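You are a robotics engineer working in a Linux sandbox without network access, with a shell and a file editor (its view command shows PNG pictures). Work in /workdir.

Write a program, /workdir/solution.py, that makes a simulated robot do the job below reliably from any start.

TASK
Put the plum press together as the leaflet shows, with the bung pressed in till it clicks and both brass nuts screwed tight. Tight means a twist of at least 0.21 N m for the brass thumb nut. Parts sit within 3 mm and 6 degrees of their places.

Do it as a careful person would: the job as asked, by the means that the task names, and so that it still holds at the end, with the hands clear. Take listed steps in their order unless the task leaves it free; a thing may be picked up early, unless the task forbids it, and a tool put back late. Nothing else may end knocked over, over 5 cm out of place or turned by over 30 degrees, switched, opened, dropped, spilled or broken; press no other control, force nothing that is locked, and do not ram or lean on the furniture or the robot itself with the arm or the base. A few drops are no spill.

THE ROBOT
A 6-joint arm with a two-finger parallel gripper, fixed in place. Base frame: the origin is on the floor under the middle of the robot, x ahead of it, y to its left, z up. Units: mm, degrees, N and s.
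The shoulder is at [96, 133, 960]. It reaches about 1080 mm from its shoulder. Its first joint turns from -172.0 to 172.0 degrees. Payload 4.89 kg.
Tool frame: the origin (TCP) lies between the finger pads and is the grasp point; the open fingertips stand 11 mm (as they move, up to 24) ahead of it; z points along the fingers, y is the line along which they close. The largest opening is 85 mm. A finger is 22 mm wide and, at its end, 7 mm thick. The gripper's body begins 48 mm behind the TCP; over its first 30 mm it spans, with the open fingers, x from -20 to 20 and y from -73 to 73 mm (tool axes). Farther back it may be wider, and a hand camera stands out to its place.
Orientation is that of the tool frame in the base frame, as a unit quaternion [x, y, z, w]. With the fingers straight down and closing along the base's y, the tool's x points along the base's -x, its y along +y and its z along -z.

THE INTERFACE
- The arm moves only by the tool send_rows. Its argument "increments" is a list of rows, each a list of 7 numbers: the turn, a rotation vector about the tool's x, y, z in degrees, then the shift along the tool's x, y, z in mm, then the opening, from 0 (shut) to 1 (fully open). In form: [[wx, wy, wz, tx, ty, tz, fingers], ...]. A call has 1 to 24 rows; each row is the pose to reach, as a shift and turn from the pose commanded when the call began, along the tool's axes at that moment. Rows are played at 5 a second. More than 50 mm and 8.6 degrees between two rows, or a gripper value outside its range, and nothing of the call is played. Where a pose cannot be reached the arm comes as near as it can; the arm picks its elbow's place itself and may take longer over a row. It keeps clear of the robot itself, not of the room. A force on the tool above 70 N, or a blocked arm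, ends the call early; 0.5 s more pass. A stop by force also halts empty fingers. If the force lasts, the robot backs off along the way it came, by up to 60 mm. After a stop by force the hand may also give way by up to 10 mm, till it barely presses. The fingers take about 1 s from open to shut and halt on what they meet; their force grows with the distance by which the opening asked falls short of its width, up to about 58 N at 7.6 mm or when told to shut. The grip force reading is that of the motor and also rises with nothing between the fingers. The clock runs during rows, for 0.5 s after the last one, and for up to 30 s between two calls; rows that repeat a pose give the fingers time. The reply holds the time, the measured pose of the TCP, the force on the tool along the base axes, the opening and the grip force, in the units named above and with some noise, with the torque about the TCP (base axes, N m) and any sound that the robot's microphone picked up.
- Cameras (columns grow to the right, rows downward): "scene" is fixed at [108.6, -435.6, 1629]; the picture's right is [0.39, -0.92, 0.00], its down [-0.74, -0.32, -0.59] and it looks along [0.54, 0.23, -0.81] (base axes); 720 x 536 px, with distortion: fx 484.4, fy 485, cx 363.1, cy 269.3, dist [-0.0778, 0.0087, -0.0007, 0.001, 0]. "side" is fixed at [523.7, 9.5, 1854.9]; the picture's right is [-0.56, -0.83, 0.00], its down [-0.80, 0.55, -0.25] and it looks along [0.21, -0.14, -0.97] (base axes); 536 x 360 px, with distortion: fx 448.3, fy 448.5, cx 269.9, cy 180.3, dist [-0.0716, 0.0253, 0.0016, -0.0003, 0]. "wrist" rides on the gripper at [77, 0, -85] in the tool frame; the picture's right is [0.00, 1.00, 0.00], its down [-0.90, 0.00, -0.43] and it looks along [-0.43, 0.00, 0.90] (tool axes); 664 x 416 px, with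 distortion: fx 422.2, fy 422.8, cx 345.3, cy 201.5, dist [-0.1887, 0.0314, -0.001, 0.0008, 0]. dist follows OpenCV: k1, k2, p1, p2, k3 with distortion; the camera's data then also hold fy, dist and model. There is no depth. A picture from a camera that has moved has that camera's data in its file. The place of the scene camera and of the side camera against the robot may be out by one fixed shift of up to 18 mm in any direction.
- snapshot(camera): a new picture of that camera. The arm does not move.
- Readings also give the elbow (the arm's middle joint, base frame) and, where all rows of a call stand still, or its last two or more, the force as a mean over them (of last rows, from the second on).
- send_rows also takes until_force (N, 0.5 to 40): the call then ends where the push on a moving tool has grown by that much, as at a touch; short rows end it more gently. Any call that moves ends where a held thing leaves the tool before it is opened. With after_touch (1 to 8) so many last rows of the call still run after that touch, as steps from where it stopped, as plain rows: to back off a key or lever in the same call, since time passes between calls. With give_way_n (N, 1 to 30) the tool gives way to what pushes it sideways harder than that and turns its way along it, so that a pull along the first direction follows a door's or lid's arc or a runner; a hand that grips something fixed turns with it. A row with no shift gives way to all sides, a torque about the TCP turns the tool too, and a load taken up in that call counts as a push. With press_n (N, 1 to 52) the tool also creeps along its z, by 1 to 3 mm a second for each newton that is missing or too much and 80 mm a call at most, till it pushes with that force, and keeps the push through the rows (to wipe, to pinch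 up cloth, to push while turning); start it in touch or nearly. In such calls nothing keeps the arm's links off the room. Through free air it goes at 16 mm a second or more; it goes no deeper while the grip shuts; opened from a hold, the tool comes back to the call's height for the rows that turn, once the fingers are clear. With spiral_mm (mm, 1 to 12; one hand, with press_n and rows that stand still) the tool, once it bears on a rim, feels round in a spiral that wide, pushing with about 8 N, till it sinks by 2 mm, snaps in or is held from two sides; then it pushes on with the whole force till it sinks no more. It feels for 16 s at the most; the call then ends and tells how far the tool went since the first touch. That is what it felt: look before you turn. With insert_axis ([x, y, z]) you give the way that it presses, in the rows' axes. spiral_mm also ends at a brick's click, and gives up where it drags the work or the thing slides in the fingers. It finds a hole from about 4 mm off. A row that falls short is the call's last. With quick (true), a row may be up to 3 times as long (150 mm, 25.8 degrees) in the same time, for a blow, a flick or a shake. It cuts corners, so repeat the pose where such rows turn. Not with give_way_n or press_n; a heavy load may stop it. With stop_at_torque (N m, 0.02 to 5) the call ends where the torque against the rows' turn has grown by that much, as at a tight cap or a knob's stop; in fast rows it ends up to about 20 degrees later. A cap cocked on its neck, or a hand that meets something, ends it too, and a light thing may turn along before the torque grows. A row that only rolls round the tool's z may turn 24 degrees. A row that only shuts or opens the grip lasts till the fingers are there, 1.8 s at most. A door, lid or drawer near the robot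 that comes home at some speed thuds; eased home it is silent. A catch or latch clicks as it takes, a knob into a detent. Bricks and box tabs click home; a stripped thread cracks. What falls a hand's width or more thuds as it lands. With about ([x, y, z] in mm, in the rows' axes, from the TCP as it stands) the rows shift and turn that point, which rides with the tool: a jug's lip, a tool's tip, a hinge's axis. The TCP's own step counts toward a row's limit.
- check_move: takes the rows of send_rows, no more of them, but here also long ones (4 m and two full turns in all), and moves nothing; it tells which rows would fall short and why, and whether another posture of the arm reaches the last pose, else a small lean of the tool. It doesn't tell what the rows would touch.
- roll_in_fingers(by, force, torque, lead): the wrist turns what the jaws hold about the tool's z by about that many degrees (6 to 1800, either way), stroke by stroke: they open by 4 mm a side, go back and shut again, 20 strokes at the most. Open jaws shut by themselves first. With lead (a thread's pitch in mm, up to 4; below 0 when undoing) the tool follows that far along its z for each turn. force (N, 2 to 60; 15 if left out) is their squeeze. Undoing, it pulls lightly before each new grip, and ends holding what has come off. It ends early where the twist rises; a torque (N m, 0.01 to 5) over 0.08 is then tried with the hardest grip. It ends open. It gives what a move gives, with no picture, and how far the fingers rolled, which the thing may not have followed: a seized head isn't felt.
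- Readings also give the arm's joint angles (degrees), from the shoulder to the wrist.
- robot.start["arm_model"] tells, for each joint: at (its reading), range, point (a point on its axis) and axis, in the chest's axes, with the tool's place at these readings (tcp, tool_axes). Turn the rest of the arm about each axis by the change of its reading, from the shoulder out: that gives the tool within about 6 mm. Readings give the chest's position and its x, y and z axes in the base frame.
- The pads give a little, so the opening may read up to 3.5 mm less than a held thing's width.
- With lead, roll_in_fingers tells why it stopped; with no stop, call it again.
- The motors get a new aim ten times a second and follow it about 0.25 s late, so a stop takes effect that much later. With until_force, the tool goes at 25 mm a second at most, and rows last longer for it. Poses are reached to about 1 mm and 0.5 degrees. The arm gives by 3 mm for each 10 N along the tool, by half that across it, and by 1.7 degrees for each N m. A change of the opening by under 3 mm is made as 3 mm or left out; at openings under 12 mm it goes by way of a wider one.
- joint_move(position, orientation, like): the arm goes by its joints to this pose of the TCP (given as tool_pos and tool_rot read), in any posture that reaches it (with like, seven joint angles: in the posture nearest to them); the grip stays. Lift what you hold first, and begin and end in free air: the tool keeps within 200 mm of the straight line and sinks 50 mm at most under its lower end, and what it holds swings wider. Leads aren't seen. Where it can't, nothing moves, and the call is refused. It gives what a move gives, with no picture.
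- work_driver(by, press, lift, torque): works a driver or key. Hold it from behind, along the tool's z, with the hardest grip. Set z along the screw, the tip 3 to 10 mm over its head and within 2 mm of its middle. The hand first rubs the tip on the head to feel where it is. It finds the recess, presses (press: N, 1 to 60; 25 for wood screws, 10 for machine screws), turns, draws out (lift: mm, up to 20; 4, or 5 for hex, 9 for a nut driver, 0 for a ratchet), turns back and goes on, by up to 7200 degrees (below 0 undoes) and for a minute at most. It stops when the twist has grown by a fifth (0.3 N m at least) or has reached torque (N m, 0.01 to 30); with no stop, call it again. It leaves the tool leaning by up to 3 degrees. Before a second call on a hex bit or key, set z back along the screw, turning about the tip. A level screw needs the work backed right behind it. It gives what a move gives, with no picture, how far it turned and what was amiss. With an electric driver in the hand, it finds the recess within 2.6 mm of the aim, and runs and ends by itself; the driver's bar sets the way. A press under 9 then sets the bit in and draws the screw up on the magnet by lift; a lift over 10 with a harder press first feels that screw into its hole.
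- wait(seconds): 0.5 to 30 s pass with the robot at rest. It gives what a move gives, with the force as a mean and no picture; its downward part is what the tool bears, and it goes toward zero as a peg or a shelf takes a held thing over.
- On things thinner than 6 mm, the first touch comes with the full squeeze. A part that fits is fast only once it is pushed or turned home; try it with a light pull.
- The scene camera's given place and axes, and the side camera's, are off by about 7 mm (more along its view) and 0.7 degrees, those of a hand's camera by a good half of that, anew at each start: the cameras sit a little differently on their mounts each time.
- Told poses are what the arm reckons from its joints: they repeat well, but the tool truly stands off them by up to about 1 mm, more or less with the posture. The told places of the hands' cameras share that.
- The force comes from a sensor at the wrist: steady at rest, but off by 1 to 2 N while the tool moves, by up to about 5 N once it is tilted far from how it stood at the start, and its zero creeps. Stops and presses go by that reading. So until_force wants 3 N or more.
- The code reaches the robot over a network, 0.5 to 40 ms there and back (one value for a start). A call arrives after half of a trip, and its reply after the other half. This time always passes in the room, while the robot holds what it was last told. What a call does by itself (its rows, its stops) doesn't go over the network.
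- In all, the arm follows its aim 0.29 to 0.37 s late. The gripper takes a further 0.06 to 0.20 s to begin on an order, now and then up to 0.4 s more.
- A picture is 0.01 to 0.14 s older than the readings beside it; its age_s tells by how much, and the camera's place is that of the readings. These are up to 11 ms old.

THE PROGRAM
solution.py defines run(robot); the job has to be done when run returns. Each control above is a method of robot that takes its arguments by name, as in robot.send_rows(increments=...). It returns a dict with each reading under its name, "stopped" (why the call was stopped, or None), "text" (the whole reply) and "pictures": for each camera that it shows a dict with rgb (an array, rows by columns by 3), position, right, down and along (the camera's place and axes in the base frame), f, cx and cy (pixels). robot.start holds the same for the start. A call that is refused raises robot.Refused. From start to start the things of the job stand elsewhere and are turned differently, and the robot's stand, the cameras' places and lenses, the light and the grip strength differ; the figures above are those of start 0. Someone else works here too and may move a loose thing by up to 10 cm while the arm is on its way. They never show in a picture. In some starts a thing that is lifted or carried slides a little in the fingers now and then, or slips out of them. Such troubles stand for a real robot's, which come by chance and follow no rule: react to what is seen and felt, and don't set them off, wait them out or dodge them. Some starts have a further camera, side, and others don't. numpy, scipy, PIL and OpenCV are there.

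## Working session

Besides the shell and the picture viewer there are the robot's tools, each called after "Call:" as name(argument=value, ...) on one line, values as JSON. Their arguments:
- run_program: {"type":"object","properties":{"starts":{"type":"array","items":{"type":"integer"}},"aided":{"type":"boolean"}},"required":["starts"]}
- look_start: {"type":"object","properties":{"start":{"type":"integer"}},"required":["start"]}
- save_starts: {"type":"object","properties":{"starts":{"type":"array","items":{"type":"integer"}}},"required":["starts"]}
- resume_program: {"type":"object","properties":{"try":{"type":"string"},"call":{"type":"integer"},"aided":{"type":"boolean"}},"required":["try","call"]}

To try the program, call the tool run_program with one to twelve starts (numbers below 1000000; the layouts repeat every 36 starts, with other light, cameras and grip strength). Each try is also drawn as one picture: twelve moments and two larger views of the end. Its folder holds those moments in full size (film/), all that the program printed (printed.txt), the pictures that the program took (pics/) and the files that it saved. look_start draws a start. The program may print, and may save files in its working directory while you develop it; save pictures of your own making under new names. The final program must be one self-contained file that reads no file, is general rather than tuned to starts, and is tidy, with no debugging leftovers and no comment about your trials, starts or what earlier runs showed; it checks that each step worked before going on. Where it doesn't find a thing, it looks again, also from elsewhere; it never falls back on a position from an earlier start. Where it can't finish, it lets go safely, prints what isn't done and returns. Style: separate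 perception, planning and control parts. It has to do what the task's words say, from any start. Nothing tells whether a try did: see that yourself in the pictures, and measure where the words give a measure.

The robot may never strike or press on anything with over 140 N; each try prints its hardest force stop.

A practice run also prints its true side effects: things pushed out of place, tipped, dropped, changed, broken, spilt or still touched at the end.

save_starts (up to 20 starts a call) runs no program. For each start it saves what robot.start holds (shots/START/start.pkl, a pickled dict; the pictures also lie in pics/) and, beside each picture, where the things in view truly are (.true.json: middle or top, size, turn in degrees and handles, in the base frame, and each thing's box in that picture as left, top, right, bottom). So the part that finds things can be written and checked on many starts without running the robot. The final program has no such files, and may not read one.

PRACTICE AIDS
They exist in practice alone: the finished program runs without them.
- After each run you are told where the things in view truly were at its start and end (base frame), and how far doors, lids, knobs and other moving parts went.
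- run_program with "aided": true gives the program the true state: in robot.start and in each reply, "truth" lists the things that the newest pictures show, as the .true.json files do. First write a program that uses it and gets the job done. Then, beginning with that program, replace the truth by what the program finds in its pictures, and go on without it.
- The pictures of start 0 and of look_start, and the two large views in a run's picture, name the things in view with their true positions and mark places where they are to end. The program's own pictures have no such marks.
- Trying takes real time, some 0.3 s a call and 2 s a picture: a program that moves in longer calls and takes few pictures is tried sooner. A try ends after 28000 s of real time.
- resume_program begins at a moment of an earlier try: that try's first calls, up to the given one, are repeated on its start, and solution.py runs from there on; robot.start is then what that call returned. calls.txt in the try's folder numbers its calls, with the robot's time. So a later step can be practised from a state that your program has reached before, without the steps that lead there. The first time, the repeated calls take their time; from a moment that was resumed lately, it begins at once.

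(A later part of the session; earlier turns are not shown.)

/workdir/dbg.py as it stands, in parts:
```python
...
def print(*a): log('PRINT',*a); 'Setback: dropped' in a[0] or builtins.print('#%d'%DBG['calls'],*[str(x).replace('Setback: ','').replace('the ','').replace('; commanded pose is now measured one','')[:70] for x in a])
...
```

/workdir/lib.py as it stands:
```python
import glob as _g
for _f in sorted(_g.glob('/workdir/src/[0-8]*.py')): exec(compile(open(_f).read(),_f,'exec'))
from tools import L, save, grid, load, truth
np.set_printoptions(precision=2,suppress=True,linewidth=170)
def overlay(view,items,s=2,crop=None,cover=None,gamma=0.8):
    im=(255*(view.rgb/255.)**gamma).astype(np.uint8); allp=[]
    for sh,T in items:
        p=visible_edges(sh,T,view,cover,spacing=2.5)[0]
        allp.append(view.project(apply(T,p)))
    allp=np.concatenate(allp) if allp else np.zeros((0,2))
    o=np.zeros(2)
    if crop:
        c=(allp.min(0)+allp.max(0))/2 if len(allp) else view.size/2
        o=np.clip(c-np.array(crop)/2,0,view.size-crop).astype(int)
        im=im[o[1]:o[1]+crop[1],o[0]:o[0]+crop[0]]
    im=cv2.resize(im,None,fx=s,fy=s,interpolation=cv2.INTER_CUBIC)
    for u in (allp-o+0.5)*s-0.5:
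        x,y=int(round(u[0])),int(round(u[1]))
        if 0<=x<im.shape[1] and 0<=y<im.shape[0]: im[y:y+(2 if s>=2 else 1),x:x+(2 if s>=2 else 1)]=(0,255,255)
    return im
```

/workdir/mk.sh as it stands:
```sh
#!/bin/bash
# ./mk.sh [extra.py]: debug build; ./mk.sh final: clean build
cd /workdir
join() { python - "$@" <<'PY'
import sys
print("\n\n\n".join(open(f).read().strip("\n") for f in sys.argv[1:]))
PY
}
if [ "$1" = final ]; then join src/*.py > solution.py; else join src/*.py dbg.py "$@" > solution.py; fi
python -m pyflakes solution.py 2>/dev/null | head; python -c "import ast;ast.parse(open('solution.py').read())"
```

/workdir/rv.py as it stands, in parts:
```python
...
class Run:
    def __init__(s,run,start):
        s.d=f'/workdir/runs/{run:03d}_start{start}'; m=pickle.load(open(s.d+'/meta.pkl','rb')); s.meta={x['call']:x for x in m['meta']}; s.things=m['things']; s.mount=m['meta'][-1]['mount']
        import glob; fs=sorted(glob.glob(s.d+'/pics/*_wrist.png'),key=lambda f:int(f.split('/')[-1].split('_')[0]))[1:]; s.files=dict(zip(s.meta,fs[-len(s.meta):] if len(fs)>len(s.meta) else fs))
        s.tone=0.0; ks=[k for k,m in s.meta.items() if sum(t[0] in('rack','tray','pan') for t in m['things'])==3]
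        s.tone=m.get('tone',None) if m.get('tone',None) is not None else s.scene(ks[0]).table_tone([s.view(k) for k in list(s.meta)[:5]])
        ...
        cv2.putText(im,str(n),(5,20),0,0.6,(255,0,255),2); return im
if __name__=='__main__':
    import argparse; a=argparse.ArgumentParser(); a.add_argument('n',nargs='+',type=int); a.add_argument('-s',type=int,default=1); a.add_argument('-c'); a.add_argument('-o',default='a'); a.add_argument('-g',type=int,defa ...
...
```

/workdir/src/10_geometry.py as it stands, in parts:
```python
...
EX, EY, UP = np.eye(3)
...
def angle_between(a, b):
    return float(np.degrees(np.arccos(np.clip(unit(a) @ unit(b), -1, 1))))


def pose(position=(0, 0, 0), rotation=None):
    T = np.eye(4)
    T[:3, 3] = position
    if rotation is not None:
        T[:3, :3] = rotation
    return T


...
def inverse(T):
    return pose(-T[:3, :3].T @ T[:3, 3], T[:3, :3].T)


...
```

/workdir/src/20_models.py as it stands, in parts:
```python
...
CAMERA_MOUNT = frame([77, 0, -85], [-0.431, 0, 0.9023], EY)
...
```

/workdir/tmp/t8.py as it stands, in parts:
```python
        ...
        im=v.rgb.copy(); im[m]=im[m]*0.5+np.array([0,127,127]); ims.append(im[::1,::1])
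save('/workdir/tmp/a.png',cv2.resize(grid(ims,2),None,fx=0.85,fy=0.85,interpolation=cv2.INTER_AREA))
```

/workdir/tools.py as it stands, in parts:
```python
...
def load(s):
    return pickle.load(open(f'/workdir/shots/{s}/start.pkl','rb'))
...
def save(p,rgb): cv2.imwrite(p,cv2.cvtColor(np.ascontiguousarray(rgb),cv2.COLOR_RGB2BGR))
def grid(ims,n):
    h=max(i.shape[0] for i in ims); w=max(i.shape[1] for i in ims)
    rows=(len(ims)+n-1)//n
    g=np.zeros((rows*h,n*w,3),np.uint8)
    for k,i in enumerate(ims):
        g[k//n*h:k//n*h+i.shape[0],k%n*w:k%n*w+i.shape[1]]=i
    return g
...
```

Call:
run_program(starts=[221237,529353,870410,859218,847833,298143,18336,756458,687787,749467])

```text
start 221237: the program ran to its end; ended at 1604 s after 691 calls; force stops 0; side effects: none; picture: runs/030_start221237/film.png
truly, at the start (base frame, mm): plum press pan middle [757.0, -377.0, 823.0], turned 39.0 degrees; press stave middle [820.0, -99.0, 786.0], turned -135.0 degrees; press stave middle [781.0, -138.0, 786.0], turned -135.0 degrees; press stave middle [856.0, -134.0, 786.0], turned -135.0 degrees; press stave middle [817.0, -173.0, 786.0], turned -135.0 degrees; press stave middle [891.0, -169.0, 786.0], turned -135.0 degrees; press stave middle [852.0, -208.0, 786.0], turned -135.0 degrees; press stave middle [926.0, -205.0, 786.0], turned -135.0 degrees; press stave middle [888.0, -244.0, 786.0], turned -135.0 degrees; press stave middle [962.0, -240.0, 786.0], turned -135.0 degrees; press stave middle [923.0, -279.0, 786.0], turned -135.0 degrees; press hoop middle [1101.0, -135.0, 758.0], turned 139.0 degrees; press piston middle [878.0, -22.0, 797.0], turned 73.0 degrees; press yoke middle [563.0, -554.0, 812.0], turned -129.0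 degrees; press handle middle [533.0, -491.0, 764.0], turned -119.0 degrees; brass thumb nut middle [476.0, -465.0, 764.0], turned 140.0 degrees
truly, at the end (base frame, mm): plum press pan middle [757.0, -377.0, 823.0], turned 39.0 degrees; press stave middle [820.0, -99.0, 786.0], turned -135.0 degrees; press stave middle [781.0, -138.0, 786.0], turned -135.0 degrees; press stave middle [856.0, -134.0, 786.0], turned -135.0 degrees; press stave middle [817.0, -173.0, 786.0], turned -135.0 degrees; press stave middle [891.0, -170.0, 787.0], turned -136.0 degrees; press stave middle [852.0, -208.0, 786.0], turned -135.0 degrees; press stave middle [926.0, -205.0, 786.0], turned -135.0 degrees; press stave middle [888.0, -244.0, 786.0], turned -135.0 degrees; press stave middle [962.0, -240.0, 786.0], turned -135.0 degrees; press stave middle [923.0, -279.0, 786.0], turned -135.0 degrees; press hoop middle [1101.0, -135.0, 758.0], turned 139.0 degrees; press piston middle [878.0, -22.0, 797.0], turned 73.0 degrees; press yoke middle [563.0, -554.0, 812.0], turned -129.0 degrees; press handle middle [533.0, -491.0, 764.0], turned -119.0 degrees; brass thumb nut middle [476.0, -465.0, 764.0], turned 140.0 degrees
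Setback: the bung is not where it was.
Setback: the bung does not go into its hole.
Setback: the bung does not go into its hole.
Setback: the bung does not go into its hole.
Stopped: the work makes no headway. Not done: bung, stave, hoop, piston, yoke, nut, handle.

start 529353: the program ran to its end; ended at 963 s after 520 calls; force stops 0; side effects: none; picture: runs/030_start529353/film.png
truly, at the start (base frame, mm): plum press pan middle [718.0, -303.0, 823.0], turned -42.0 degrees; press stave middle [820.0, -99.0, 786.0], turned -135.0 degrees; press stave middle [781.0, -138.0, 786.0], turned -135.0 degrees; press stave middle [856.0, -134.0, 786.0], turned -135.0 degrees; press stave middle [817.0, -173.0, 786.0], turned -135.0 degrees; press stave middle [891.0, -170.0, 786.0], turned -135.0 degrees; press stave middle [852.0, -209.0, 786.0], turned -135.0 degrees; press stave middle [926.0, -205.0, 786.0], turned -135.0 degrees; press stave middle [887.0, -244.0, 786.0], turned -135.0 degrees; press stave middle [962.0, -240.0, 786.0], turned -135.0 degrees; press stave middle [923.0, -279.0, 786.0], turned -135.0 degrees; press hoop middle [1080.0, -129.0, 760.0], turned 34.0 degrees; press piston middle [913.0, -91.0, 797.0], turned 126.0 degrees; press yoke middle [544.0, -573.0, 812.0], turned -135.0 degrees; press handle middle [598.0, -596.0, 748.0], turned -138.0 degrees; brass thumb nut middle [466.0, -386.0, 751.0], turned 57.0 degrees
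truly, at the end (base frame, mm): plum press pan middle [718.0, -303.0, 823.0], turned -42.0 degrees; press stave middle [735.0, -244.0, 800.0], turned 174.0 degrees; press stave middle [761.0, -255.0, 800.0], turned 139.0 degrees; press stave middle [773.0, -309.0, 800.0], turned 66.0 degrees; press stave middle [776.0, -280.0, 800.0], turned 103.0 degrees; press stave middle [754.0, -331.0, 800.0], turned -150.0 degrees; press stave middle [706.0, -249.0, 800.0], turned -150.0 degrees; press stave middle [725.0, -337.0, 800.0], turned 174.0 degrees; press stave middle [687.0, -271.0, 800.0], turned 66.0 degrees; press stave middle [699.0, -325.0, 800.0], turned 138.0 degrees; press stave middle [684.0, -300.0, 800.0], turned -78.0 degrees; press hoop middle [730.0, -291.0, 837.0], turned -29.0 degrees; press piston middle [731.0, -291.0, 799.0], turned 130.0 degrees; press yoke middle [730.0, -290.0, 903.0], turned -42.0 degrees; press handle middle [730.0, -290.0, 947.0], turned -42.0 degrees; brass thumb nut middle [797.0, -350.0, 899.0], turned 4.0 degrees

start 870410: the program ran to its end; ended at 933 s after 503 calls; force stops 1, the hardest at 70 N; side effects: none; picture: runs/030_start870410/film.png
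truly, at the start (base frame, mm): plum press pan middle [717.0, -204.0, 823.0], turned -141.0 degrees; press stave middle [785.0, 78.0, 786.0], turned -135.0 degrees; press stave middle [746.0, 39.0, 786.0], turned -135.0 degrees; press stave middle [820.0, 43.0, 786.0], turned -135.0 degrees; press stave middle [781.0, 4.0, 786.0], turned -135.0 degrees; press stave middle [856.0, 7.0, 786.0], turned -135.0 degrees; press stave middle [817.0, -31.0, 786.0], turned -135.0 degrees; press stave middle [891.0, -28.0, 786.0], turned -135.0 degrees; press stave middle [852.0, -67.0, 786.0], turned -135.0 degrees; press stave middle [926.0, -63.0, 786.0], turned -135.0 degrees; press stave middle [887.0, -102.0, 786.0], turned -135.0 degrees; press hoop middle [1069.0, 39.0, 758.0], turned -143.0 degrees; press piston middle [880.0, 208.0, 797.0], turned -59.0 degrees; press yoke middle [509.0, -396.0, 812.0], turned -135.0 degrees; press handle middle [459.0, -358.0, 764.0], turned 49.0 degrees; brass thumb nut middle [411.0, -264.0, 764.0], turned -160.0 degrees
truly, at the end (base frame, mm): plum press pan middle [717.0, -204.0, 823.0], turned -141.0 degrees; press stave middle [772.0, -201.0, 800.0], turned 111.0 degrees; press stave middle [754.0, -178.0, 800.0], turned 147.0 degrees; press stave middle [773.0, -230.0, 800.0], turned 75.0 degrees; press stave middle [725.0, -171.0, 800.0], turned -177.0 degrees; press stave middle [757.0, -255.0, 800.0], turned -141.0 degrees; press stave middle [699.0, -181.0, 800.0], turned -141.0 degrees; press stave middle [730.0, -264.0, 800.0], turned -177.0 degrees; press stave middle [682.0, -205.0, 800.0], turned 75.0 degrees; press stave middle [684.0, -234.0, 800.0], turned 111.0 degrees; press stave middle [702.0, -257.0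, 800.0], turned 147.0 degrees; press hoop middle [728.0, -218.0, 837.0], turned 177.0 degrees; press piston middle [728.0, -217.0, 799.0], turned -96.0 degrees; press yoke middle [728.0, -218.0, 903.0], turned -141.0 degrees; press handle middle [728.0, -217.0, 947.0], turned -141.0 degrees; brass thumb nut middle [658.0, -274.0, 899.0], turned -157.0 degrees

start 859218: the program ran to its end; ended at 995 s after 510 calls; force stops 0; side effects: none; picture: runs/030_start859218/film.png
truly, at the start (base frame, mm): plum press pan middle [652.0, -279.0, 823.0], turned -128.0 degrees; press stave middle [789.0, -55.0, 786.0], turned -135.0 degrees; press stave middle [750.0, -93.0, 786.0], turned -135.0 degrees; press stave middle [824.0, -90.0, 786.0], turned -135.0 degrees; press stave middle [785.0, -129.0, 786.0], turned -135.0 degrees; press stave middle [860.0, -126.0, 786.0], turned -135.0 degrees; press stave middle [821.0, -164.0, 786.0], turned -135.0 degrees; press stave middle [895.0, -161.0, 786.0], turned -135.0 degrees; press stave middle [856.0, -200.0, 786.0], turned -135.0 degrees; press stave middle [930.0, -197.0, 786.0], turned -135.0 degrees; press stave middle [891.0, -236.0, 786.0], turned -135.0 degrees; press hoop middle [1047.0, -91.0, 760.0], turned -92.0 degrees; press piston middle [865.0, 10.0, 797.0], turned 90.0 degrees; press yoke middle [504.0, -563.0, 812.0], turned -142.0 degrees; press handle middle [458.0, -504.0, 764.0], turned -142.0 degrees; brass thumb nut middle [489.0, -358.0, 764.0], turned 117.0 degrees
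truly, at the end (base frame, mm): plum press pan middle [652.0, -279.0, 823.0], turned -129.0 degrees; press stave middle [705.0, -264.0, 800.0], turned 124.0 degrees; press stave middle [682.0, -245.0, 800.0], turned 159.0 degrees; press stave middle [654.0, -245.0, 800.0], turned -164.0 degrees; press stave middle [713.0, -292.0, 800.0], turned 87.0 degrees; press stave middle [678.0, -335.0, 800.0], turned -164.0 degrees; press stave middle [702.0, -319.0, 800.0], turned -128.0 degrees; press stave middle [649.0, -334.0, 800.0], turned 159.0 degrees; press stave middle [629.0, -260.0, 800.0], turned -129.0 degrees; press stave middle [627.0, -316.0, 800.0], turned 124.0 degrees; press stave middle [619.0, -288.0, 800.0], turned 87.0 degrees; press hoop middle [667.0, -290.0, 837.0], turned -113.0 degrees; press piston middle [667.0, -290.0, 799.0], turned 65.0 degrees; press yoke middle [666.0, -289.0, 903.0], turned -128.0 degrees; press handle middle [666.0, -289.0, 947.0], turned 52.0 degrees; brass thumb nut middle [610.0, -360.0, 899.0], turned 88.0 degrees

start 847833: the program ran to its end; ended at 961 s after 505 calls; force stops 0; side effects: none; picture: runs/030_start847833/film.png
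truly, at the start (base frame, mm): plum press pan middle [687.0, -317.0, 823.0], turned 62.0 degrees; press stave middle [750.0, -28.0, 786.0], turned -135.0 degrees; press stave middle [711.0, -67.0, 786.0], turned -135.0 degrees; press stave middle [785.0, -64.0, 786.0], turned -135.0 degrees; press stave middle [746.0, -103.0, 786.0], turned -135.0 degrees; press stave middle [820.0, -99.0, 786.0], turned -135.0 degrees; press stave middle [781.0, -138.0, 786.0], turned -135.0 degrees; press stave middle [856.0, -134.0, 786.0], turned -135.0 degrees; press stave middle [817.0, -173.0, 786.0], turned -135.0 degrees; press stave middle [891.0, -170.0, 786.0], turned -135.0 degrees; press stave middle [852.0, -209.0, 786.0], turned -135.0 degrees; press hoop middle [1020.0, -67.0, 759.0], turned 175.0 degrees; press piston middle [843.0, 23.0, 797.0], turned -135.0 degrees; press yoke middle [474.0, -502.0, 812.0], turned -135.0 degrees; press handle middle [552.0, -491.0, 748.0], turned 46.0 degrees; brass thumb nut middle [333.0, -353.0, 748.0], turned 75.0 degrees
truly, at the end (base frame, mm): plum press pan middle [687.0, -317.0, 823.0], turned 62.0 degrees; press stave middle [705.0, -276.0, 800.0], turned 134.0 degrees; press stave middle [679.0, -262.0, 800.0], turned 170.0 degrees; press stave middle [717.0, -302.0, 800.0], turned 99.0 degrees; press stave middle [650.0, -267.0, 800.0], turned -154.0 degrees; press stave middle [630.0, -287.0, 800.0], turned 62.0 degrees; press stave middle [712.0, -330.0, 800.0], turned 62.0 degrees; press stave middle [662.0, -355.0, 800.0], turned 170.0 degrees; press stave middle [691.0, -351.0, 800.0], turned -154.0 degrees; press stave middle [638.0, -342.0, 800.0], turned 134.0 degrees; press stave middle [625.0,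 -315.0, 800.0], turned 98.0 degrees; press hoop middle [671.0, -309.0, 837.0], turned 162.0 degrees; press piston middle [671.0, -308.0, 799.0], turned -166.0 degrees; press yoke middle [671.0, -309.0, 903.0], turned -118.0 degrees; press handle middle [671.0, -309.0, 947.0], turned 62.0 degrees; brass thumb nut middle [629.0, -388.0, 899.0], turned 74.0 degrees

start 298143: the program ran to its end; ended at 1014 s after 524 calls; force stops 0; side effects: none; picture: runs/030_start298143/film.png
truly, at the start (base frame, mm): plum press pan middle [657.0, -285.0, 823.0], turned 63.0 degrees; press stave middle [777.0, -56.0, 786.0], turned -135.0 degrees; press stave middle [739.0, -95.0, 786.0], turned -135.0 degrees; press stave middle [813.0, -91.0, 786.0], turned -135.0 degrees; press stave middle [774.0, -130.0, 786.0], turned -135.0 degrees; press stave middle [848.0, -126.0, 786.0], turned -135.0 degrees; press stave middle [809.0, -165.0, 786.0], turned -135.0 degrees; press stave middle [884.0, -162.0, 786.0], turned -135.0 degrees; press stave middle [845.0, -201.0, 786.0], turned -135.0 degrees; press stave middle [919.0, -197.0, 786.0], turned -135.0 degrees; press stave middle [880.0, -236.0, 786.0], turned -135.0 degrees; press hoop middle [1060.0, -124.0, 758.0], turned -45.0 degrees; press piston middle [886.0, 77.0, 797.0], turned 81.0 degrees; press yoke middle [507.0, -551.0, 812.0], turned -129.0 degrees; press handle middle [448.0, -504.0, 764.0], turned -129.0 degrees; brass thumb nut middle [411.0, -351.0, 753.0], turned -128.0 degrees
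truly, at the end (base frame, mm): plum press pan middle [656.0, -286.0, 823.0], turned 66.0 degrees; press stave middle [644.0, -232.0, 800.0], turned 174.0 degrees; press stave middle [671.0, -244.0, 800.0], turned 138.0 degrees; press stave middle [682.0, -299.0, 800.0], turned 66.0 degrees; press stave middle [686.0, -270.0, 800.0], turned 102.0 degrees; press stave middle [663.0, -320.0, 800.0], turned -150.0 degrees; press stave middle [616.0, -238.0, 800.0], turned -150.0 degrees; press stave middle [634.0, -326.0, 800.0], turned 174.0 degrees; press stave middle [596.0, -260.0, 800.0], turned 66.0 degrees; press stave middle [593.0, -289.0, 800.0], turned 102.0 degrees; press stave middle [607.0, -314.0, 800.0], turned 138.0 degrees; press hoop middle [639.0, -279.0, 837.0], turned -64.0 degrees; press piston middle [639.0, -280.0, 799.0], turned 43.0 degrees; press yoke middle [639.0, -279.0, 903.0], turned -114.0 degrees; press handle middle [639.0, -279.0, 947.0], turned -114.0 degrees; brass thumb nut middle [677.0, -197.0, 899.0], turned 69.0 degrees

start 18336: the program ran to its end; ended at 918 s after 492 calls; force stops 0; side effects: none; picture: runs/030_start18336/film.png
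truly, at the start (base frame, mm): plum press pan middle [599.0, -131.0, 823.0], turned -131.0 degrees; press stave middle [749.0, 49.0, 786.0], turned -135.0 degrees; press stave middle [710.0, 10.0, 786.0], turned -135.0 degrees; press stave middle [784.0, 13.0, 786.0], turned -135.0 degrees; press stave middle [745.0, -26.0, 786.0], turned -135.0 degrees; press stave middle [820.0, -22.0, 786.0], turned -135.0 degrees; press stave middle [781.0, -61.0, 786.0], turned -135.0 degrees; press stave middle [855.0, -57.0, 786.0], turned -135.0 degrees; press stave middle [816.0, -96.0, 786.0], turned -135.0 degrees; press stave middle [890.0, -93.0, 786.0], turned -135.0 degrees; press stave middle [851.0, -132.0, 786.0], turned -135.0 degrees; press hoop middle [960.0, 42.0, 764.0], turned 122.0 degrees; press piston middle [788.0, 117.0, 797.0], turned 169.0 degrees; press yoke middle [478.0, -415.0, 812.0], turned -135.0 degrees; press handle middle [425.0, -362.0, 764.0], turned -135.0 degrees; brass thumb nut middle [436.0, -191.0, 748.0], turned 17.0 degrees
truly, at the end (base frame, mm): plum press pan middle [599.0, -131.0, 823.0], turned -131.0 degrees; press stave middle [660.0, -147.0, 800.0], turned 85.0 degrees; press stave middle [631.0, -99.0, 800.0], turned 157.0 degrees; press stave middle [648.0, -174.0, 800.0], turned -132.0 degrees; press stave middle [653.0, -119.0, 800.0], turned 120.0 degrees; press stave middle [623.0, -189.0, 800.0], turned -167.0 degrees; press stave middle [602.0, -97.0, 800.0], turned -167.0 degrees; press stave middle [594.0, -186.0, 800.0], turned 157.0 degrees; press stave middle [577.0, -112.0, 800.0], turned -132.0 degrees; press stave middle [572.0, -167.0, 800.0], turned 120.0 degrees; press stave middle [566.0, -138.0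, 800.0], turned 85.0 degrees; press hoop middle [613.0, -143.0, 837.0], turned 105.0 degrees; press piston middle [613.0, -143.0, 799.0], turned 142.0 degrees; press yoke middle [613.0, -143.0, 903.0], turned -131.0 degrees; press handle middle [613.0, -143.0, 947.0], turned 49.0 degrees; brass thumb nut middle [672.0, -75.0, 899.0], turned 23.0 degrees

start 756458: the program ran to its end; ended at 984 s after 549 calls; force stops 0; side effects: none; picture: runs/030_start756458/film.png
truly, at the start (base frame, mm): plum press pan middle [749.0, -239.0, 823.0], turned -43.0 degrees; press stave middle [892.0, -26.0, 786.0], turned -140.0 degrees; press stave middle [850.0, -61.0, 786.0], turned -140.0 degrees; press stave middle [924.0, -65.0, 786.0], turned -140.0 degrees; press stave middle [881.0, -100.0, 786.0], turned -140.0 degrees; press stave middle [956.0, -103.0, 786.0], turned -140.0 degrees; press stave middle [913.0, -138.0, 786.0], turned -140.0 degrees; press stave middle [988.0, -142.0, 786.0], turned -140.0 degrees; press stave middle [945.0, -177.0, 786.0], turned -140.0 degrees; press stave middle [1020.0, -180.0, 786.0], turned -140.0 degrees; press stave middle [977.0, -215.0, 786.0], turned -140.0 degrees; press hoop middle [1105.0, -112.0, 764.0], turned 11.0 degrees; press piston middle [951.0, 46.0, 797.0], turned 168.0 degrees; press yoke middle [617.0, -531.0, 812.0], turned -138.0 degrees; press handle middle [567.0, -476.0, 764.0], turned -138.0 degrees; brass thumb nut middle [522.0, -307.0, 748.0], turned -114.0 degrees
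truly, at the end (base frame, mm): plum press pan middle [750.0, -239.0, 823.0], turned -43.0 degrees; press stave middle [808.0, -217.0, 800.0], turned 101.0 degrees; press stave middle [794.0, -192.0, 800.0], turned 137.0 degrees; press stave middle [805.0, -246.0, 800.0], turned 65.0 degrees; press stave middle [768.0, -180.0, 800.0], turned 173.0 degrees; press stave middle [784.0, -268.0, 800.0], turned -152.0 degrees; press stave middle [739.0, -185.0, 800.0], turned 29.0 degrees; press stave middle [757.0, -273.0, 800.0], turned 172.0 degrees; press stave middle [720.0, -207.0, 800.0], turned -115.0 degrees; press stave middle [716.0, -235.0, 800.0], turned -79.0 degrees; press stave middle [730.0, -260.0, 800.0], turned 137.0 degrees; press hoop middle [763.0, -226.0, 837.0], turned 35.0 degrees; press piston middle [763.0, -226.0, 799.0], turned 155.0 degrees; press yoke middle [762.0, -226.0, 903.0], turned -43.0 degrees; press handle middle [762.0, -226.0, 947.0], turned -43.0 degrees; brass thumb nut middle [696.0, -165.0, 899.0], turned -179.0 degrees
Setback: the bung does not go into its hole.
Setback: the arm was stopped: stopped in row 5: the held thing left the tool; the commanded pose is now the measured one.
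Setback: the handle has slid in the fingers, or the pan has moved.

start 687787: the program ran to its end; ended at 983 s after 516 calls; force stops 0; side effects: none; picture: runs/030_start687787/film.png
truly, at the start (base frame, mm): plum press pan middle [801.0, -286.0, 823.0], turned -41.0 degrees; press stave middle [846.0, 21.0, 786.0], turned -134.0 degrees; press stave middle [808.0, -19.0, 786.0], turned -134.0 degrees; press stave middle [882.0, -14.0, 786.0], turned -134.0 degrees; press stave middle [844.0, -54.0, 786.0], turned -134.0 degrees; press stave middle [918.0, -49.0, 786.0], turned -134.0 degrees; press stave middle [879.0, -89.0, 786.0], turned -134.0 degrees; press stave middle [954.0, -84.0, 786.0], turned -134.0 degrees; press stave middle [915.0, -124.0, 786.0], turned -134.0 degrees; press stave middle [989.0, -119.0, 786.0], turned -134.0 degrees; press stave middle [951.0, -159.0, 786.0], turned -134.0 degrees; press hoop middle [1111.0, -45.0, 760.0], turned -48.0 degrees; press piston middle [929.0, 119.0, 797.0], turned -76.0 degrees; press yoke middle [580.0, -467.0, 812.0], turned -135.0 degrees; press handle middle [527.0, -414.0, 764.0], turned -135.0 degrees; brass thumb nut middle [570.0, -219.0, 748.0], turned -50.0 degrees
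truly, at the end (base frame, mm): plum press pan middle [801.0, -286.0, 823.0], turned -41.0 degrees; press stave middle [844.0, -237.0, 800.0], turned 139.0 degrees; press stave middle [817.0, -226.0, 800.0], turned 176.0 degrees; press stave middle [859.0, -262.0, 800.0], turned 103.0 degrees; press stave middle [789.0, -233.0, 800.0], turned -149.0 degrees; press stave middle [770.0, -255.0, 800.0], turned 67.0 degrees; press stave middle [856.0, -291.0, 800.0], turned 67.0 degrees; press stave middle [767.0, -284.0, 800.0], turned 103.0 degrees; press stave middle [837.0, -313.0, 800.0], turned -149.0 degrees; press stave middle [783.0, -308.0, 800.0], turned 140.0 degrees; press stave middle [809.0, -319.0, 800.0], turned 175.0 degrees; press hoop middle [814.0, -273.0, 837.0], turned -31.0 degrees; press piston middle [814.0, -273.0, 799.0], turned -87.0 degrees; press yoke middle [814.0, -273.0, 903.0], turned -41.0 degrees; press handle middle [814.0, -273.0, 947.0], turned -41.0 degrees; brass thumb nut middle [745.0, -214.0, 899.0], turned -42.0 degrees

start 749467: the program ran to its end; ended at 1042 s after 561 calls; force stops 0; side effects: none; picture: runs/030_start749467/film.png
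truly, at the start (base frame, mm): plum press pan middle [631.0, -181.0, 823.0], turned -149.0 degrees; press stave middle [750.0, 43.0, 786.0], turned -135.0 degrees; press stave middle [711.0, 4.0, 786.0], turned -135.0 degrees; press stave middle [785.0, 7.0, 786.0], turned -135.0 degrees; press stave middle [746.0, -32.0, 786.0], turned -135.0 degrees; press stave middle [820.0, -28.0, 786.0], turned -135.0 degrees; press stave middle [781.0, -67.0, 786.0], turned -135.0 degrees; press stave middle [856.0, -63.0, 786.0], turned -135.0 degrees; press stave middle [817.0, -102.0, 786.0], turned -135.0 degrees; press stave middle [891.0, -99.0, 786.0], turned -135.0 degrees; press stave middle [852.0, -138.0, 786.0], turned -135.0 degrees; press hoop middle [969.0, -7.0, 764.0], turned -103.0 degrees; press piston middle [877.0, 117.0, 797.0], turned 2.0 degrees; press yoke middle [474.0, -431.0, 812.0], turned -135.0 degrees; press handle middle [551.0, -428.0, 748.0], turned -143.0 degrees; brass thumb nut middle [372.0, -251.0, 753.0], turned -137.0 degrees
truly, at the end (base frame, mm): plum press pan middle [630.0, -182.0, 823.0], turned -149.0 degrees; press stave middle [685.0, -187.0, 800.0], turned 104.0 degrees; press stave middle [671.0, -161.0, 800.0], turned 139.0 degrees; press stave middle [683.0, -216.0, 800.0], turned 67.0 degrees; press stave middle [644.0, -150.0, 800.0], turned 176.0 degrees; press stave middle [664.0, -238.0, 800.0], turned -149.0 degrees; press stave middle [616.0, -157.0, 800.0], turned -149.0 degrees; press stave middle [635.0, -244.0, 800.0], turned 175.0 degrees; press stave middle [596.0, -179.0, 800.0], turned 67.0 degrees; press stave middle [594.0, -208.0, 800.0], turned 104.0 degrees; press stave middle [609.0, -232.0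, 800.0], turned 140.0 degrees; press hoop middle [640.0, -198.0, 837.0], turned -80.0 degrees; press piston middle [641.0, -198.0, 799.0], turned -20.0 degrees; press yoke middle [640.0, -197.0, 903.0], turned -149.0 degrees; press handle middle [640.0, -197.0, 947.0], turned -149.0 degrees; brass thumb nut middle [717.0, -151.0, 899.0], turned -56.0 degrees
```

```bash
cd /workdir; cat runs/030_start221237/printed.txt; ls runs/030_start221237/pics | wc -l; ls runs/030_start221237; sed -n 1,5p runs/030_start221237/calls.txt
```

```text
Setback: the bung is not where it was.
Setback: the bung does not go into its hole.
Setback: the bung does not go into its hole.
Setback: the bung does not go into its hole.
Stopped: the work makes no headway. Not done: bung, stave, hoop, piston, yoke, nut, handle.
536
calls.txt
film
film.png
pics
printed.txt
solution.py
1 3.6 s send_rows
2 3.6 s snapshot
3 9.5 s send_rows
4 9.5 s snapshot
5 12.2 s send_rows
```

View /workdir/runs/030_start221237/film.png

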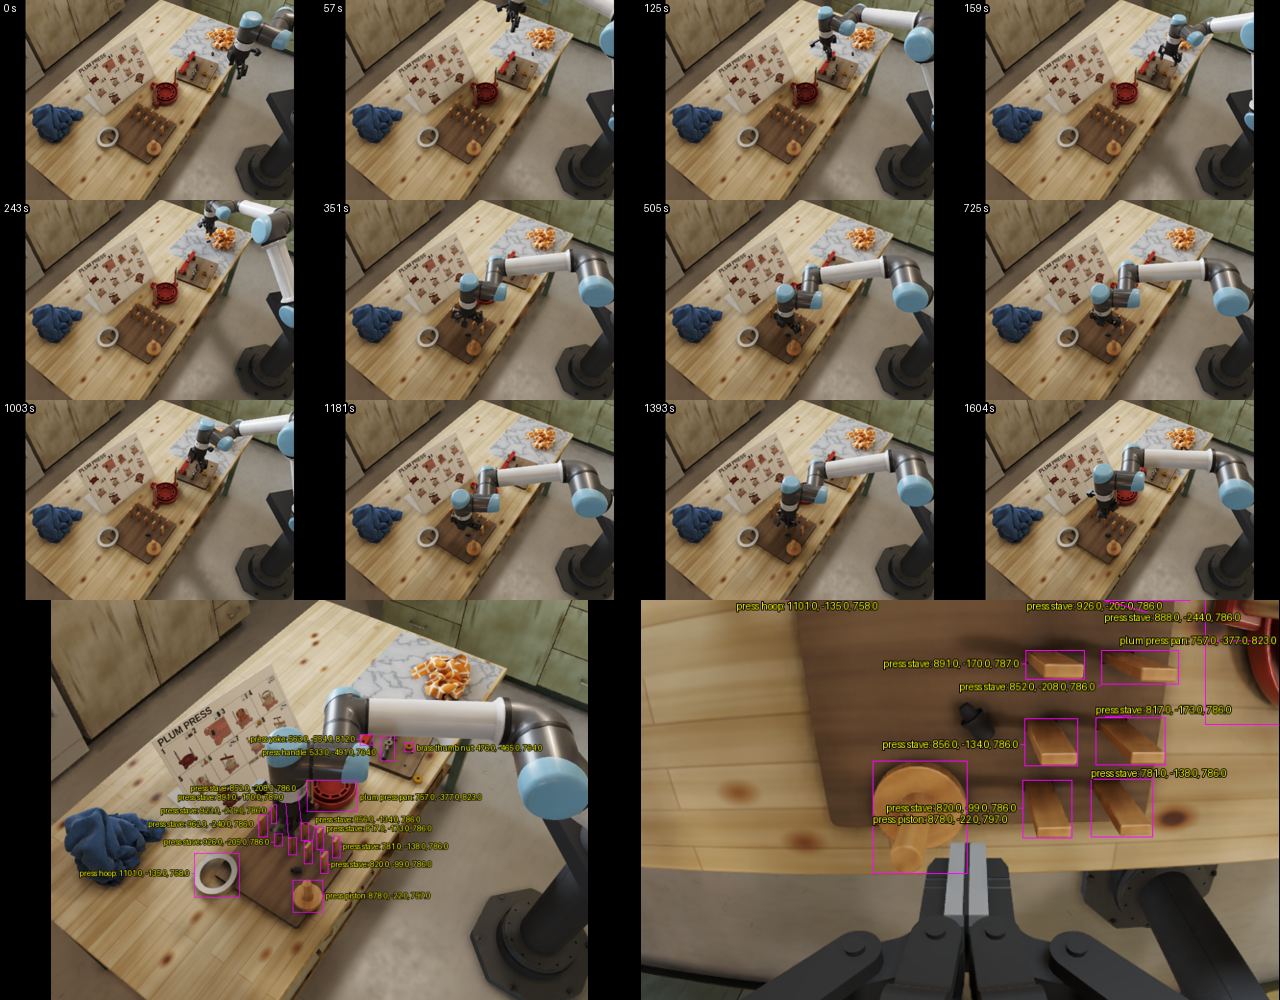

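```bash
cd /workdir; ./mk.sh; grep -n "^RATE" solution.py
```

```text
2463:RATE=0
```

Call:
run_program(starts=[221237,756458], aided=true)

```text
start 221237: the program ran to its end; ended at 1014 s after 533 calls; force stops 0; side effects: none; picture: runs/031_start221237/film.png
truly, at the start (base frame, mm): plum press pan middle [757.0, -377.0, 823.0], turned 39.0 degrees; press stave middle [820.0, -99.0, 786.0], turned -135.0 degrees; press stave middle [781.0, -138.0, 786.0], turned -135.0 degrees; press stave middle [856.0, -134.0, 786.0], turned -135.0 degrees; press stave middle [817.0, -173.0, 786.0], turned -135.0 degrees; press stave middle [891.0, -169.0, 786.0], turned -135.0 degrees; press stave middle [852.0, -208.0, 786.0], turned -135.0 degrees; press stave middle [926.0, -205.0, 786.0], turned -135.0 degrees; press stave middle [888.0, -244.0, 786.0], turned -135.0 degrees; press stave middle [962.0, -240.0, 786.0], turned -135.0 degrees; press stave middle [923.0, -279.0, 786.0], turned -135.0 degrees; press hoop middle [1101.0, -135.0, 758.0], turned 139.0 degrees; press piston middle [878.0, -22.0, 797.0], turned 73.0 degrees; press yoke middle [563.0, -554.0, 812.0], turned -129.0 degrees; press handle middle [533.0, -491.0, 764.0], turned -119.0 degrees; brass thumb nut middle [476.0, -465.0, 764.0], turned 140.0 degrees
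truly, at the end (base frame, mm): plum press pan middle [757.0, -377.0, 823.0], turned 39.0 degrees; press stave middle [744.0, -316.0, 800.0], turned -177.0 degrees; press stave middle [772.0, -323.0, 800.0], turned 147.0 degrees; press stave middle [792.0, -375.0, 800.0], turned 75.0 degrees; press stave middle [790.0, -346.0, 800.0], turned 111.0 degrees; press stave middle [775.0, -399.0, 800.0], turned -141.0 degrees; press stave middle [717.0, -326.0, 800.0], turned -140.0 degrees; press stave middle [748.0, -409.0, 800.0], turned -177.0 degrees; press stave middle [701.0, -350.0, 800.0], turned 75.0 degrees; press stave middle [720.0, -402.0, 800.0], turned -33.0 degrees; press stave middle [702.0, -379.0, 800.0], turned 111.0 degrees; press hoop middle [746.0, -363.0, 837.0], turned 98.0 degrees; press piston middle [746.0, -362.0, 799.0], turned 51.0 degrees; press yoke middle [746.0, -362.0, 903.0], turned -141.0 degrees; press handle middle [747.0, -362.0, 947.0], turned 39.0 degrees; brass thumb nut middle [816.0, -306.0, 899.0], turned 145.0 degrees
#96 stave is not where it was.
#347 fingers missed nut.
END 1013.6 #533 CPU 156 MB312 fitted 17

start 756458: the program ran to its end; ended at 914 s after 499 calls; force stops 0; side effects: none; picture: runs/031_start756458/film.png
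truly, at the start (base frame, mm): plum press pan middle [749.0, -239.0, 823.0], turned -43.0 degrees; press stave middle [892.0, -26.0, 786.0], turned -140.0 degrees; press stave middle [850.0, -61.0, 786.0], turned -140.0 degrees; press stave middle [924.0, -65.0, 786.0], turned -140.0 degrees; press stave middle [881.0, -100.0, 786.0], turned -140.0 degrees; press stave middle [956.0, -103.0, 786.0], turned -140.0 degrees; press stave middle [913.0, -138.0, 786.0], turned -140.0 degrees; press stave middle [988.0, -142.0, 786.0], turned -140.0 degrees; press stave middle [945.0, -177.0, 786.0], turned -140.0 degrees; press stave middle [1020.0, -180.0, 786.0], turned -140.0 degrees; press stave middle [977.0, -215.0, 786.0], turned -140.0 degrees; press hoop middle [1105.0, -112.0, 764.0], turned 11.0 degrees; press piston middle [951.0, 46.0, 797.0], turned 168.0 degrees; press yoke middle [617.0, -531.0, 812.0], turned -138.0 degrees; press handle middle [567.0, -476.0, 764.0], turned -138.0 degrees; brass thumb nut middle [522.0, -307.0, 748.0], turned -114.0 degrees
truly, at the end (base frame, mm): plum press pan middle [750.0, -239.0, 823.0], turned -43.0 degrees; press stave middle [808.0, -217.0, 800.0], turned 102.0 degrees; press stave middle [794.0, -192.0, 800.0], turned 137.0 degrees; press stave middle [804.0, -246.0, 800.0], turned 65.0 degrees; press stave middle [767.0, -180.0, 800.0], turned 173.0 degrees; press stave middle [784.0, -267.0, 800.0], turned -151.0 degrees; press stave middle [739.0, -185.0, 800.0], turned 29.0 degrees; press stave middle [756.0, -273.0, 800.0], turned 173.0 degrees; press stave middle [719.0, -207.0, 800.0], turned -115.0 degrees; press stave middle [715.0, -235.0, 800.0], turned -79.0 degrees; press stave middle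 [730.0, -260.0, 800.0], turned 137.0 degrees; press hoop middle [762.0, -227.0, 837.0], turned 35.0 degrees; press piston middle [762.0, -226.0, 799.0], turned 164.0 degrees; press yoke middle [762.0, -226.0, 903.0], turned -43.0 degrees; press handle middle [763.0, -227.0, 947.0], turned -43.0 degrees; brass thumb nut middle [696.0, -165.0, 899.0], turned -114.0 degrees
#419 nut has slid in fingers, or pan has moved.
END  914.5 #499 CPU 121 MB314 fitted 17
```

```bash
cd /workdir; export OMP_NUM_THREADS=1; cat > raw.py <<'E'
"""python raw.py RUN START from to [step] [cols]: montage of a run's wrist pictures between two calls, with tool poses"""
import sys,glob,json
sys.path.insert(0,'/workdir')
from lib import *
def shots(run,start):
    d=f'/workdir/runs/{run:03d}_start{start}'
    calls=[l.split() for l in open(d+'/calls.txt')]; snaps=[(int(c[0]),float(c[1])) for c in calls if c[-1]=='snapshot']
    fs=sorted(glob.glob(d+'/pics/*_wrist.png'),key=lambda f:int(f.split('/')[-1].split('_')[0]))[1:]
    return {n:(t,f) for (n,t),f in zip(snaps,fs[-len(snaps):])}
def tool_of(f):
    p=json.load(open(f[:-3]+'json')); return pose(p['position'],np.column_stack([p['right'],p['down'],p['along']]))@inverse(CAMERA_MOUNT)
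if __name__=='__main__':
    run,start,a,b=map(int,sys.argv[1:5]); cols=int(sys.argv[5]) if len(sys.argv)>5 else 4
    ims=[]
    for n,(t,f) in shots(run,start).items():
        if a<=n<=b:
            im=cv2.imread(f)[...,::-1].copy(); T=tool_of(f); im=cv2.resize(im,None,fx=2/cols,fy=2/cols,interpolation=cv2.INTER_AREA)
            cv2.putText(im,'%d %.0fs %s l%.0f'%(n,t,np.round(T[:3,3]).astype(int),angle_between(T[:3,2],-UP)),(3,14),0,0.45,(255,0,255),1); ims.append(im)
    save('/workdir/tmp/a.png',grid(ims,cols)); print(len(ims))
E
ls runs/030_start221237/pics | head -8; grep -c snapshot runs/030_start221237/calls.txt; python raw.py 30 221237 50 150 5; grep -E "PLAN|PRINT|bung" runs/031_start221237/log.txt | head -30 | cut -c1-190
```

```text
000_scene.json
000_scene.png
000_side.json
000_side.png
000_wrist.json
000_wrist.png
002_wrist.json
002_wrist.png
265
31
 154.5 #59 cand bung v 22,24,26,28 (0.63 n121 357.0 -649.7 750.5 y-107 t92) (0.23 n96 504.1 -541.9 766.5 y108 t42) (0.22 n96 511.1 -531.8 767.5 y62 t97) 7.9s MB311
 172.4 #65 cand bung v 61,63,65 (0.55 n214 356.7 -649.9 751.4 y-103 t94) (0.15 n213 348.4 -633.4 753.9 y163 t115) (0.14 n219 349.8 -635.1 758.8 y180 t133) 1.0s MB312
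 172.4 #65 CONFIRM bung True d999 None PHANTOM
 172.4 #65 PLAN bung [ 358. -645.  751.] t94 final [ 808. -439.  774.] w16 lean 44/50 acc 0.5/0.0 2s MB312
 186.0 #69 check bung v 69 0.74 n79 [ 0.1  2.3  0.   0.  -0.   0.2]
 198.4 #75   held bung v 75 0.65 n59 [-0.5  0.1  0.3 -0.1 -0.1 -0.1] w14.8
 201.2 #78   held bung v 78 0.67 n58 [-0.   0.1  0.1 -0.1 -0.  -0.2] w15.6
 224.5 #93 check bung v 93 0.60 n63 [-0.1 -0.3  1.  -0.1 -0.2  0. ]
 224.5 #93 PLAN stave [ 962. -240.  787.] t0 final [ 702. -378.  802.] w8 lean 24/24 acc 0.0/0.0 1s MB312
 230.0 #96 PRINT Setback: the stave is not where it was.
 240.4 #103 PLAN stave [ 962. -240.  787.] t1 final [ 720. -401.  802.] w8 lean 18/18 acc 0.0/0.0 1s MB312
 305.6 #127 PLAN stave [ 923. -279.  787.] t0 final [ 703. -379.  802.] w8 lean 12/12 acc 0.0/0.0 1s MB312
 339.9 #146 PLAN stave [ 927. -205.  787.] t0 final [ 749. -410.  802.] w8 lean 6/6 acc 0.0/0.0 1s MB312
 368.0 #163 PLAN stave [ 888. -244.  787.] t0 final [ 702. -350.  802.] w8 lean 6/6 acc 0.0/0.0 1s MB312
 397.9 #181 PLAN stave [ 892. -170.  787.] t0 final [ 776. -400.  802.] w8 lean 0/0 acc 0.0/0.0 1s MB312
 426.3 #198 PLAN stave [ 853. -209.  787.] t0 final [ 717. -326.  802.] w8 lean 0/0 acc 0.0/0.0 1s MB312
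 451.8 #215 PLAN stave [ 856. -135.  787.] t0 final [ 792. -375.  802.] w8 lean 0/0 acc 0.0/0.0 1s MB312
 481.6 #233 PLAN stave [ 817. -173.  787.] t0 final [ 790. -347.  802.] w8 lean 6/6 acc 0.0/0.0 1s MB312
 513.4 #251 PLAN stave [821. -98. 787.] t0 final [ 744. -316.  802.] w8 lean 0/0 acc 0.0/0.0 1s MB312
 541.1 #268 PLAN stave [ 783. -138.  787.] t0 final [ 772. -323.  802.] w8 lean 6/6 acc 0.0/0.0 1s MB312
 567.3 #285 PLAN hoop [1102. -134.  758.] t9 final [ 747. -363.  839.] w17 lean 33/42 acc 0.0/0.0 1s MB312
 596.3 #303 PLAN piston [878. -22. 799.] t0 final [ 746. -362.  800.] w22 lean 0/0 acc 0.0/0.0 1s MB312
 625.8 #322 PLAN yoke [ 563. -554.  813.] t0 final [ 747. -363.  904.] w8 lean 0/0 acc 0.0/0.0 0s MB312
 651.8 #339 PLAN nut [ 476. -465.  766.] t0 final [ 817. -306.  908.] w28 lean 0/0 acc 0.0/0.0 1s MB312
 665.6 #347 PRINT Setback: the fingers missed the nut.
 705.4 #369 PLAN nut [ 453. -548.  766.] t0 final [ 817. -306.  908.] w28 lean 0/0 acc 0.0/0.0 1s MB312
 836.9 #437 PLAN nut [ 482. -344.  750.] t1 final [ 677. -419.  908.] w28 lean 1/0 acc 0.0/0.0 1s MB312
 972.1 #507 PLAN handle [ 534. -491.  764.] t0 final [ 747. -363.  948.] w24 lean 0/0 acc 0.0/0.0 1s MB312
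```

View /workdir/tmp/a.png

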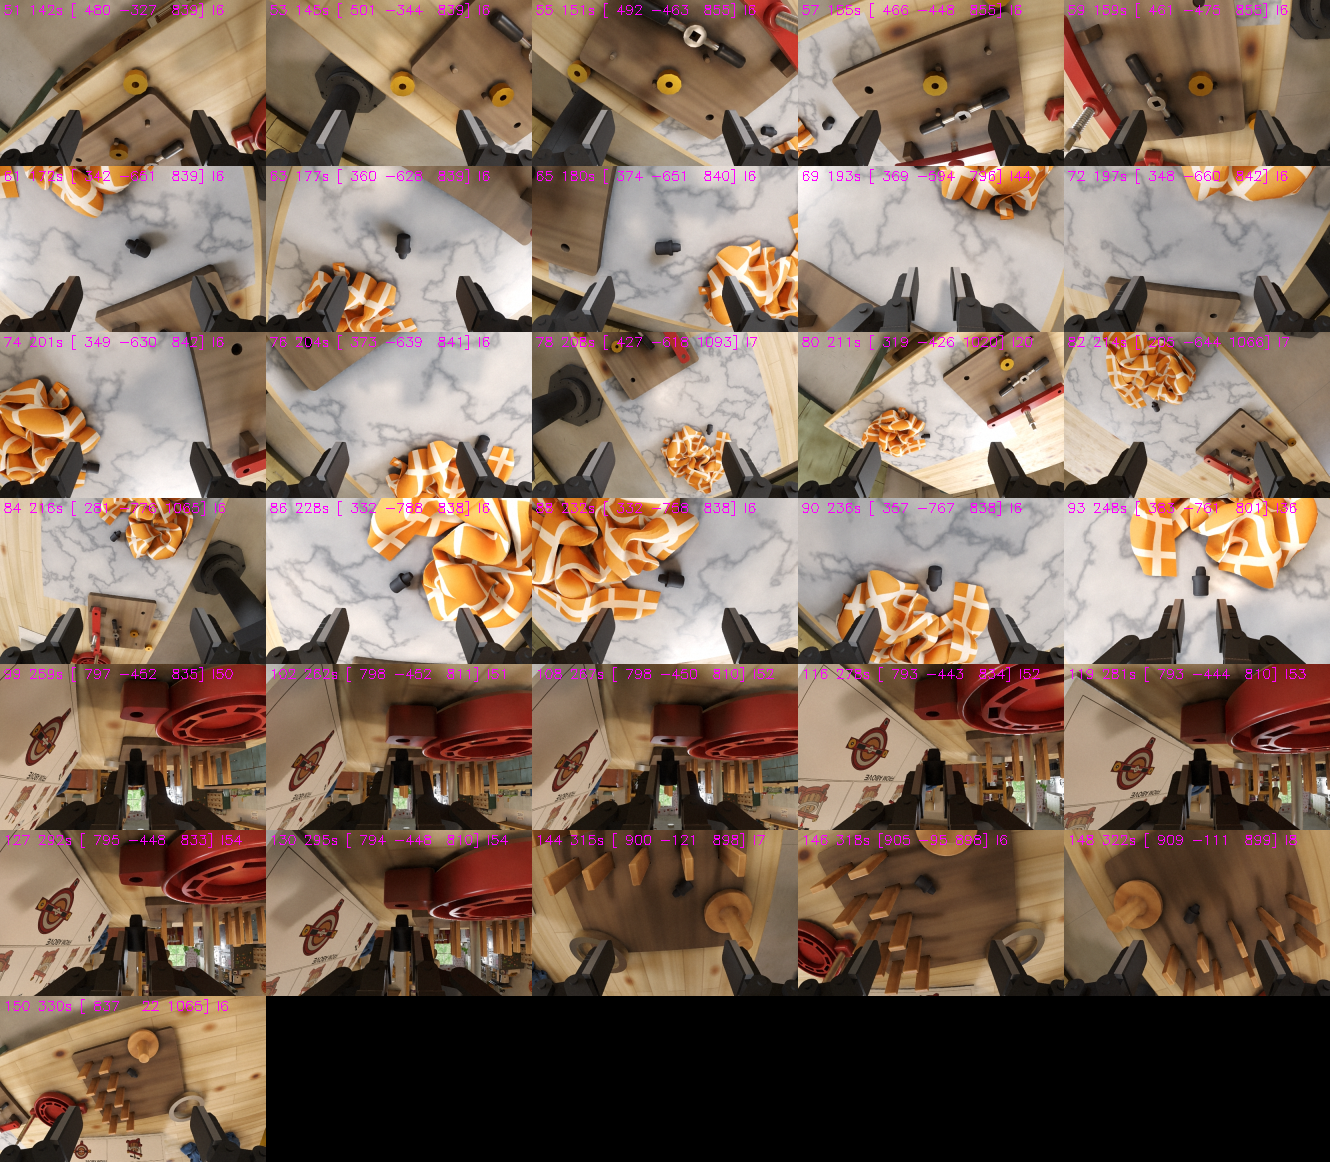

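```bash
cd /workdir; export OMP_NUM_THREADS=1; sed -n 93,143p runs/030_start221237/calls.txt | tr '\n' ';'; echo; python raw.py 30 221237 150 330 6; cp tmp/a.png tmp/b.png; python - <<'E'
from raw import *
S=shots(30,221237); ims=[]
for n in (99,102,108,116,119,127,130):
    im=cv2.imread(S[n][1])[...,::-1][60:330,270:420]; im=cv2.resize(im,None,fx=2.2,fy=2.2,interpolation=cv2.INTER_CUBIC); im=(255*(im/255.)**0.5).astype(np.uint8)
    cv2.putText(im,str(n),(3,14),0,0.5,(255,0,255),1); ims.append(im)
save('tmp/a.png',grid(ims,4))
E
```

```text
93 247.9 s snapshot;94 248.8 s send_rows;95 251.4 s send_rows;96 252.9 s send_rows;97 255.1 s send_rows;98 259.4 s send_rows;99 259.4 s snapshot;100 260.5 s send_rows;101 262.1 s send_rows;102 262.1 s snapshot;103 263.2 s send_rows;104 264.6 s send_rows;105 265.6 s send_rows;106 266.5 s send_rows;107 267.3 s send_rows;108 267.3 s snapshot;109 268.4 s send_rows;110 269.7 s send_rows;111 271.4 s send_rows;112 273.0 s send_rows;113 274.1 s send_rows;114 274.9 s send_rows;115 278.5 s send_rows;116 278.5 s snapshot;117 279.6 s send_rows;118 281.2 s send_rows;119 281.2 s snapshot;120 282.3 s send_rows;121 283.7 s send_rows;122 285.4 s send_rows;123 287.0 s send_rows;124 288.0 s send_rows;125 288.9 s send_rows;126 291.9 s send_rows;127 291.9 s snapshot;128 292.9 s send_rows;129 294.6 s send_rows;130 294.6 s snapshot;131 295.6 s send_rows;132 297.1 s send_rows;133 298.7 s send_rows;134 300.4 s send_rows;135 301.4 s send_rows;136 302.2 s send_rows;137 307.1 s send_rows;138 308.3 s send_rows;139 309.4 s send_rows;140 310.6 s send_rows;141 311.6 s send_rows;142 313.2 s send_rows;143 315.2 s send_rows;
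71
```

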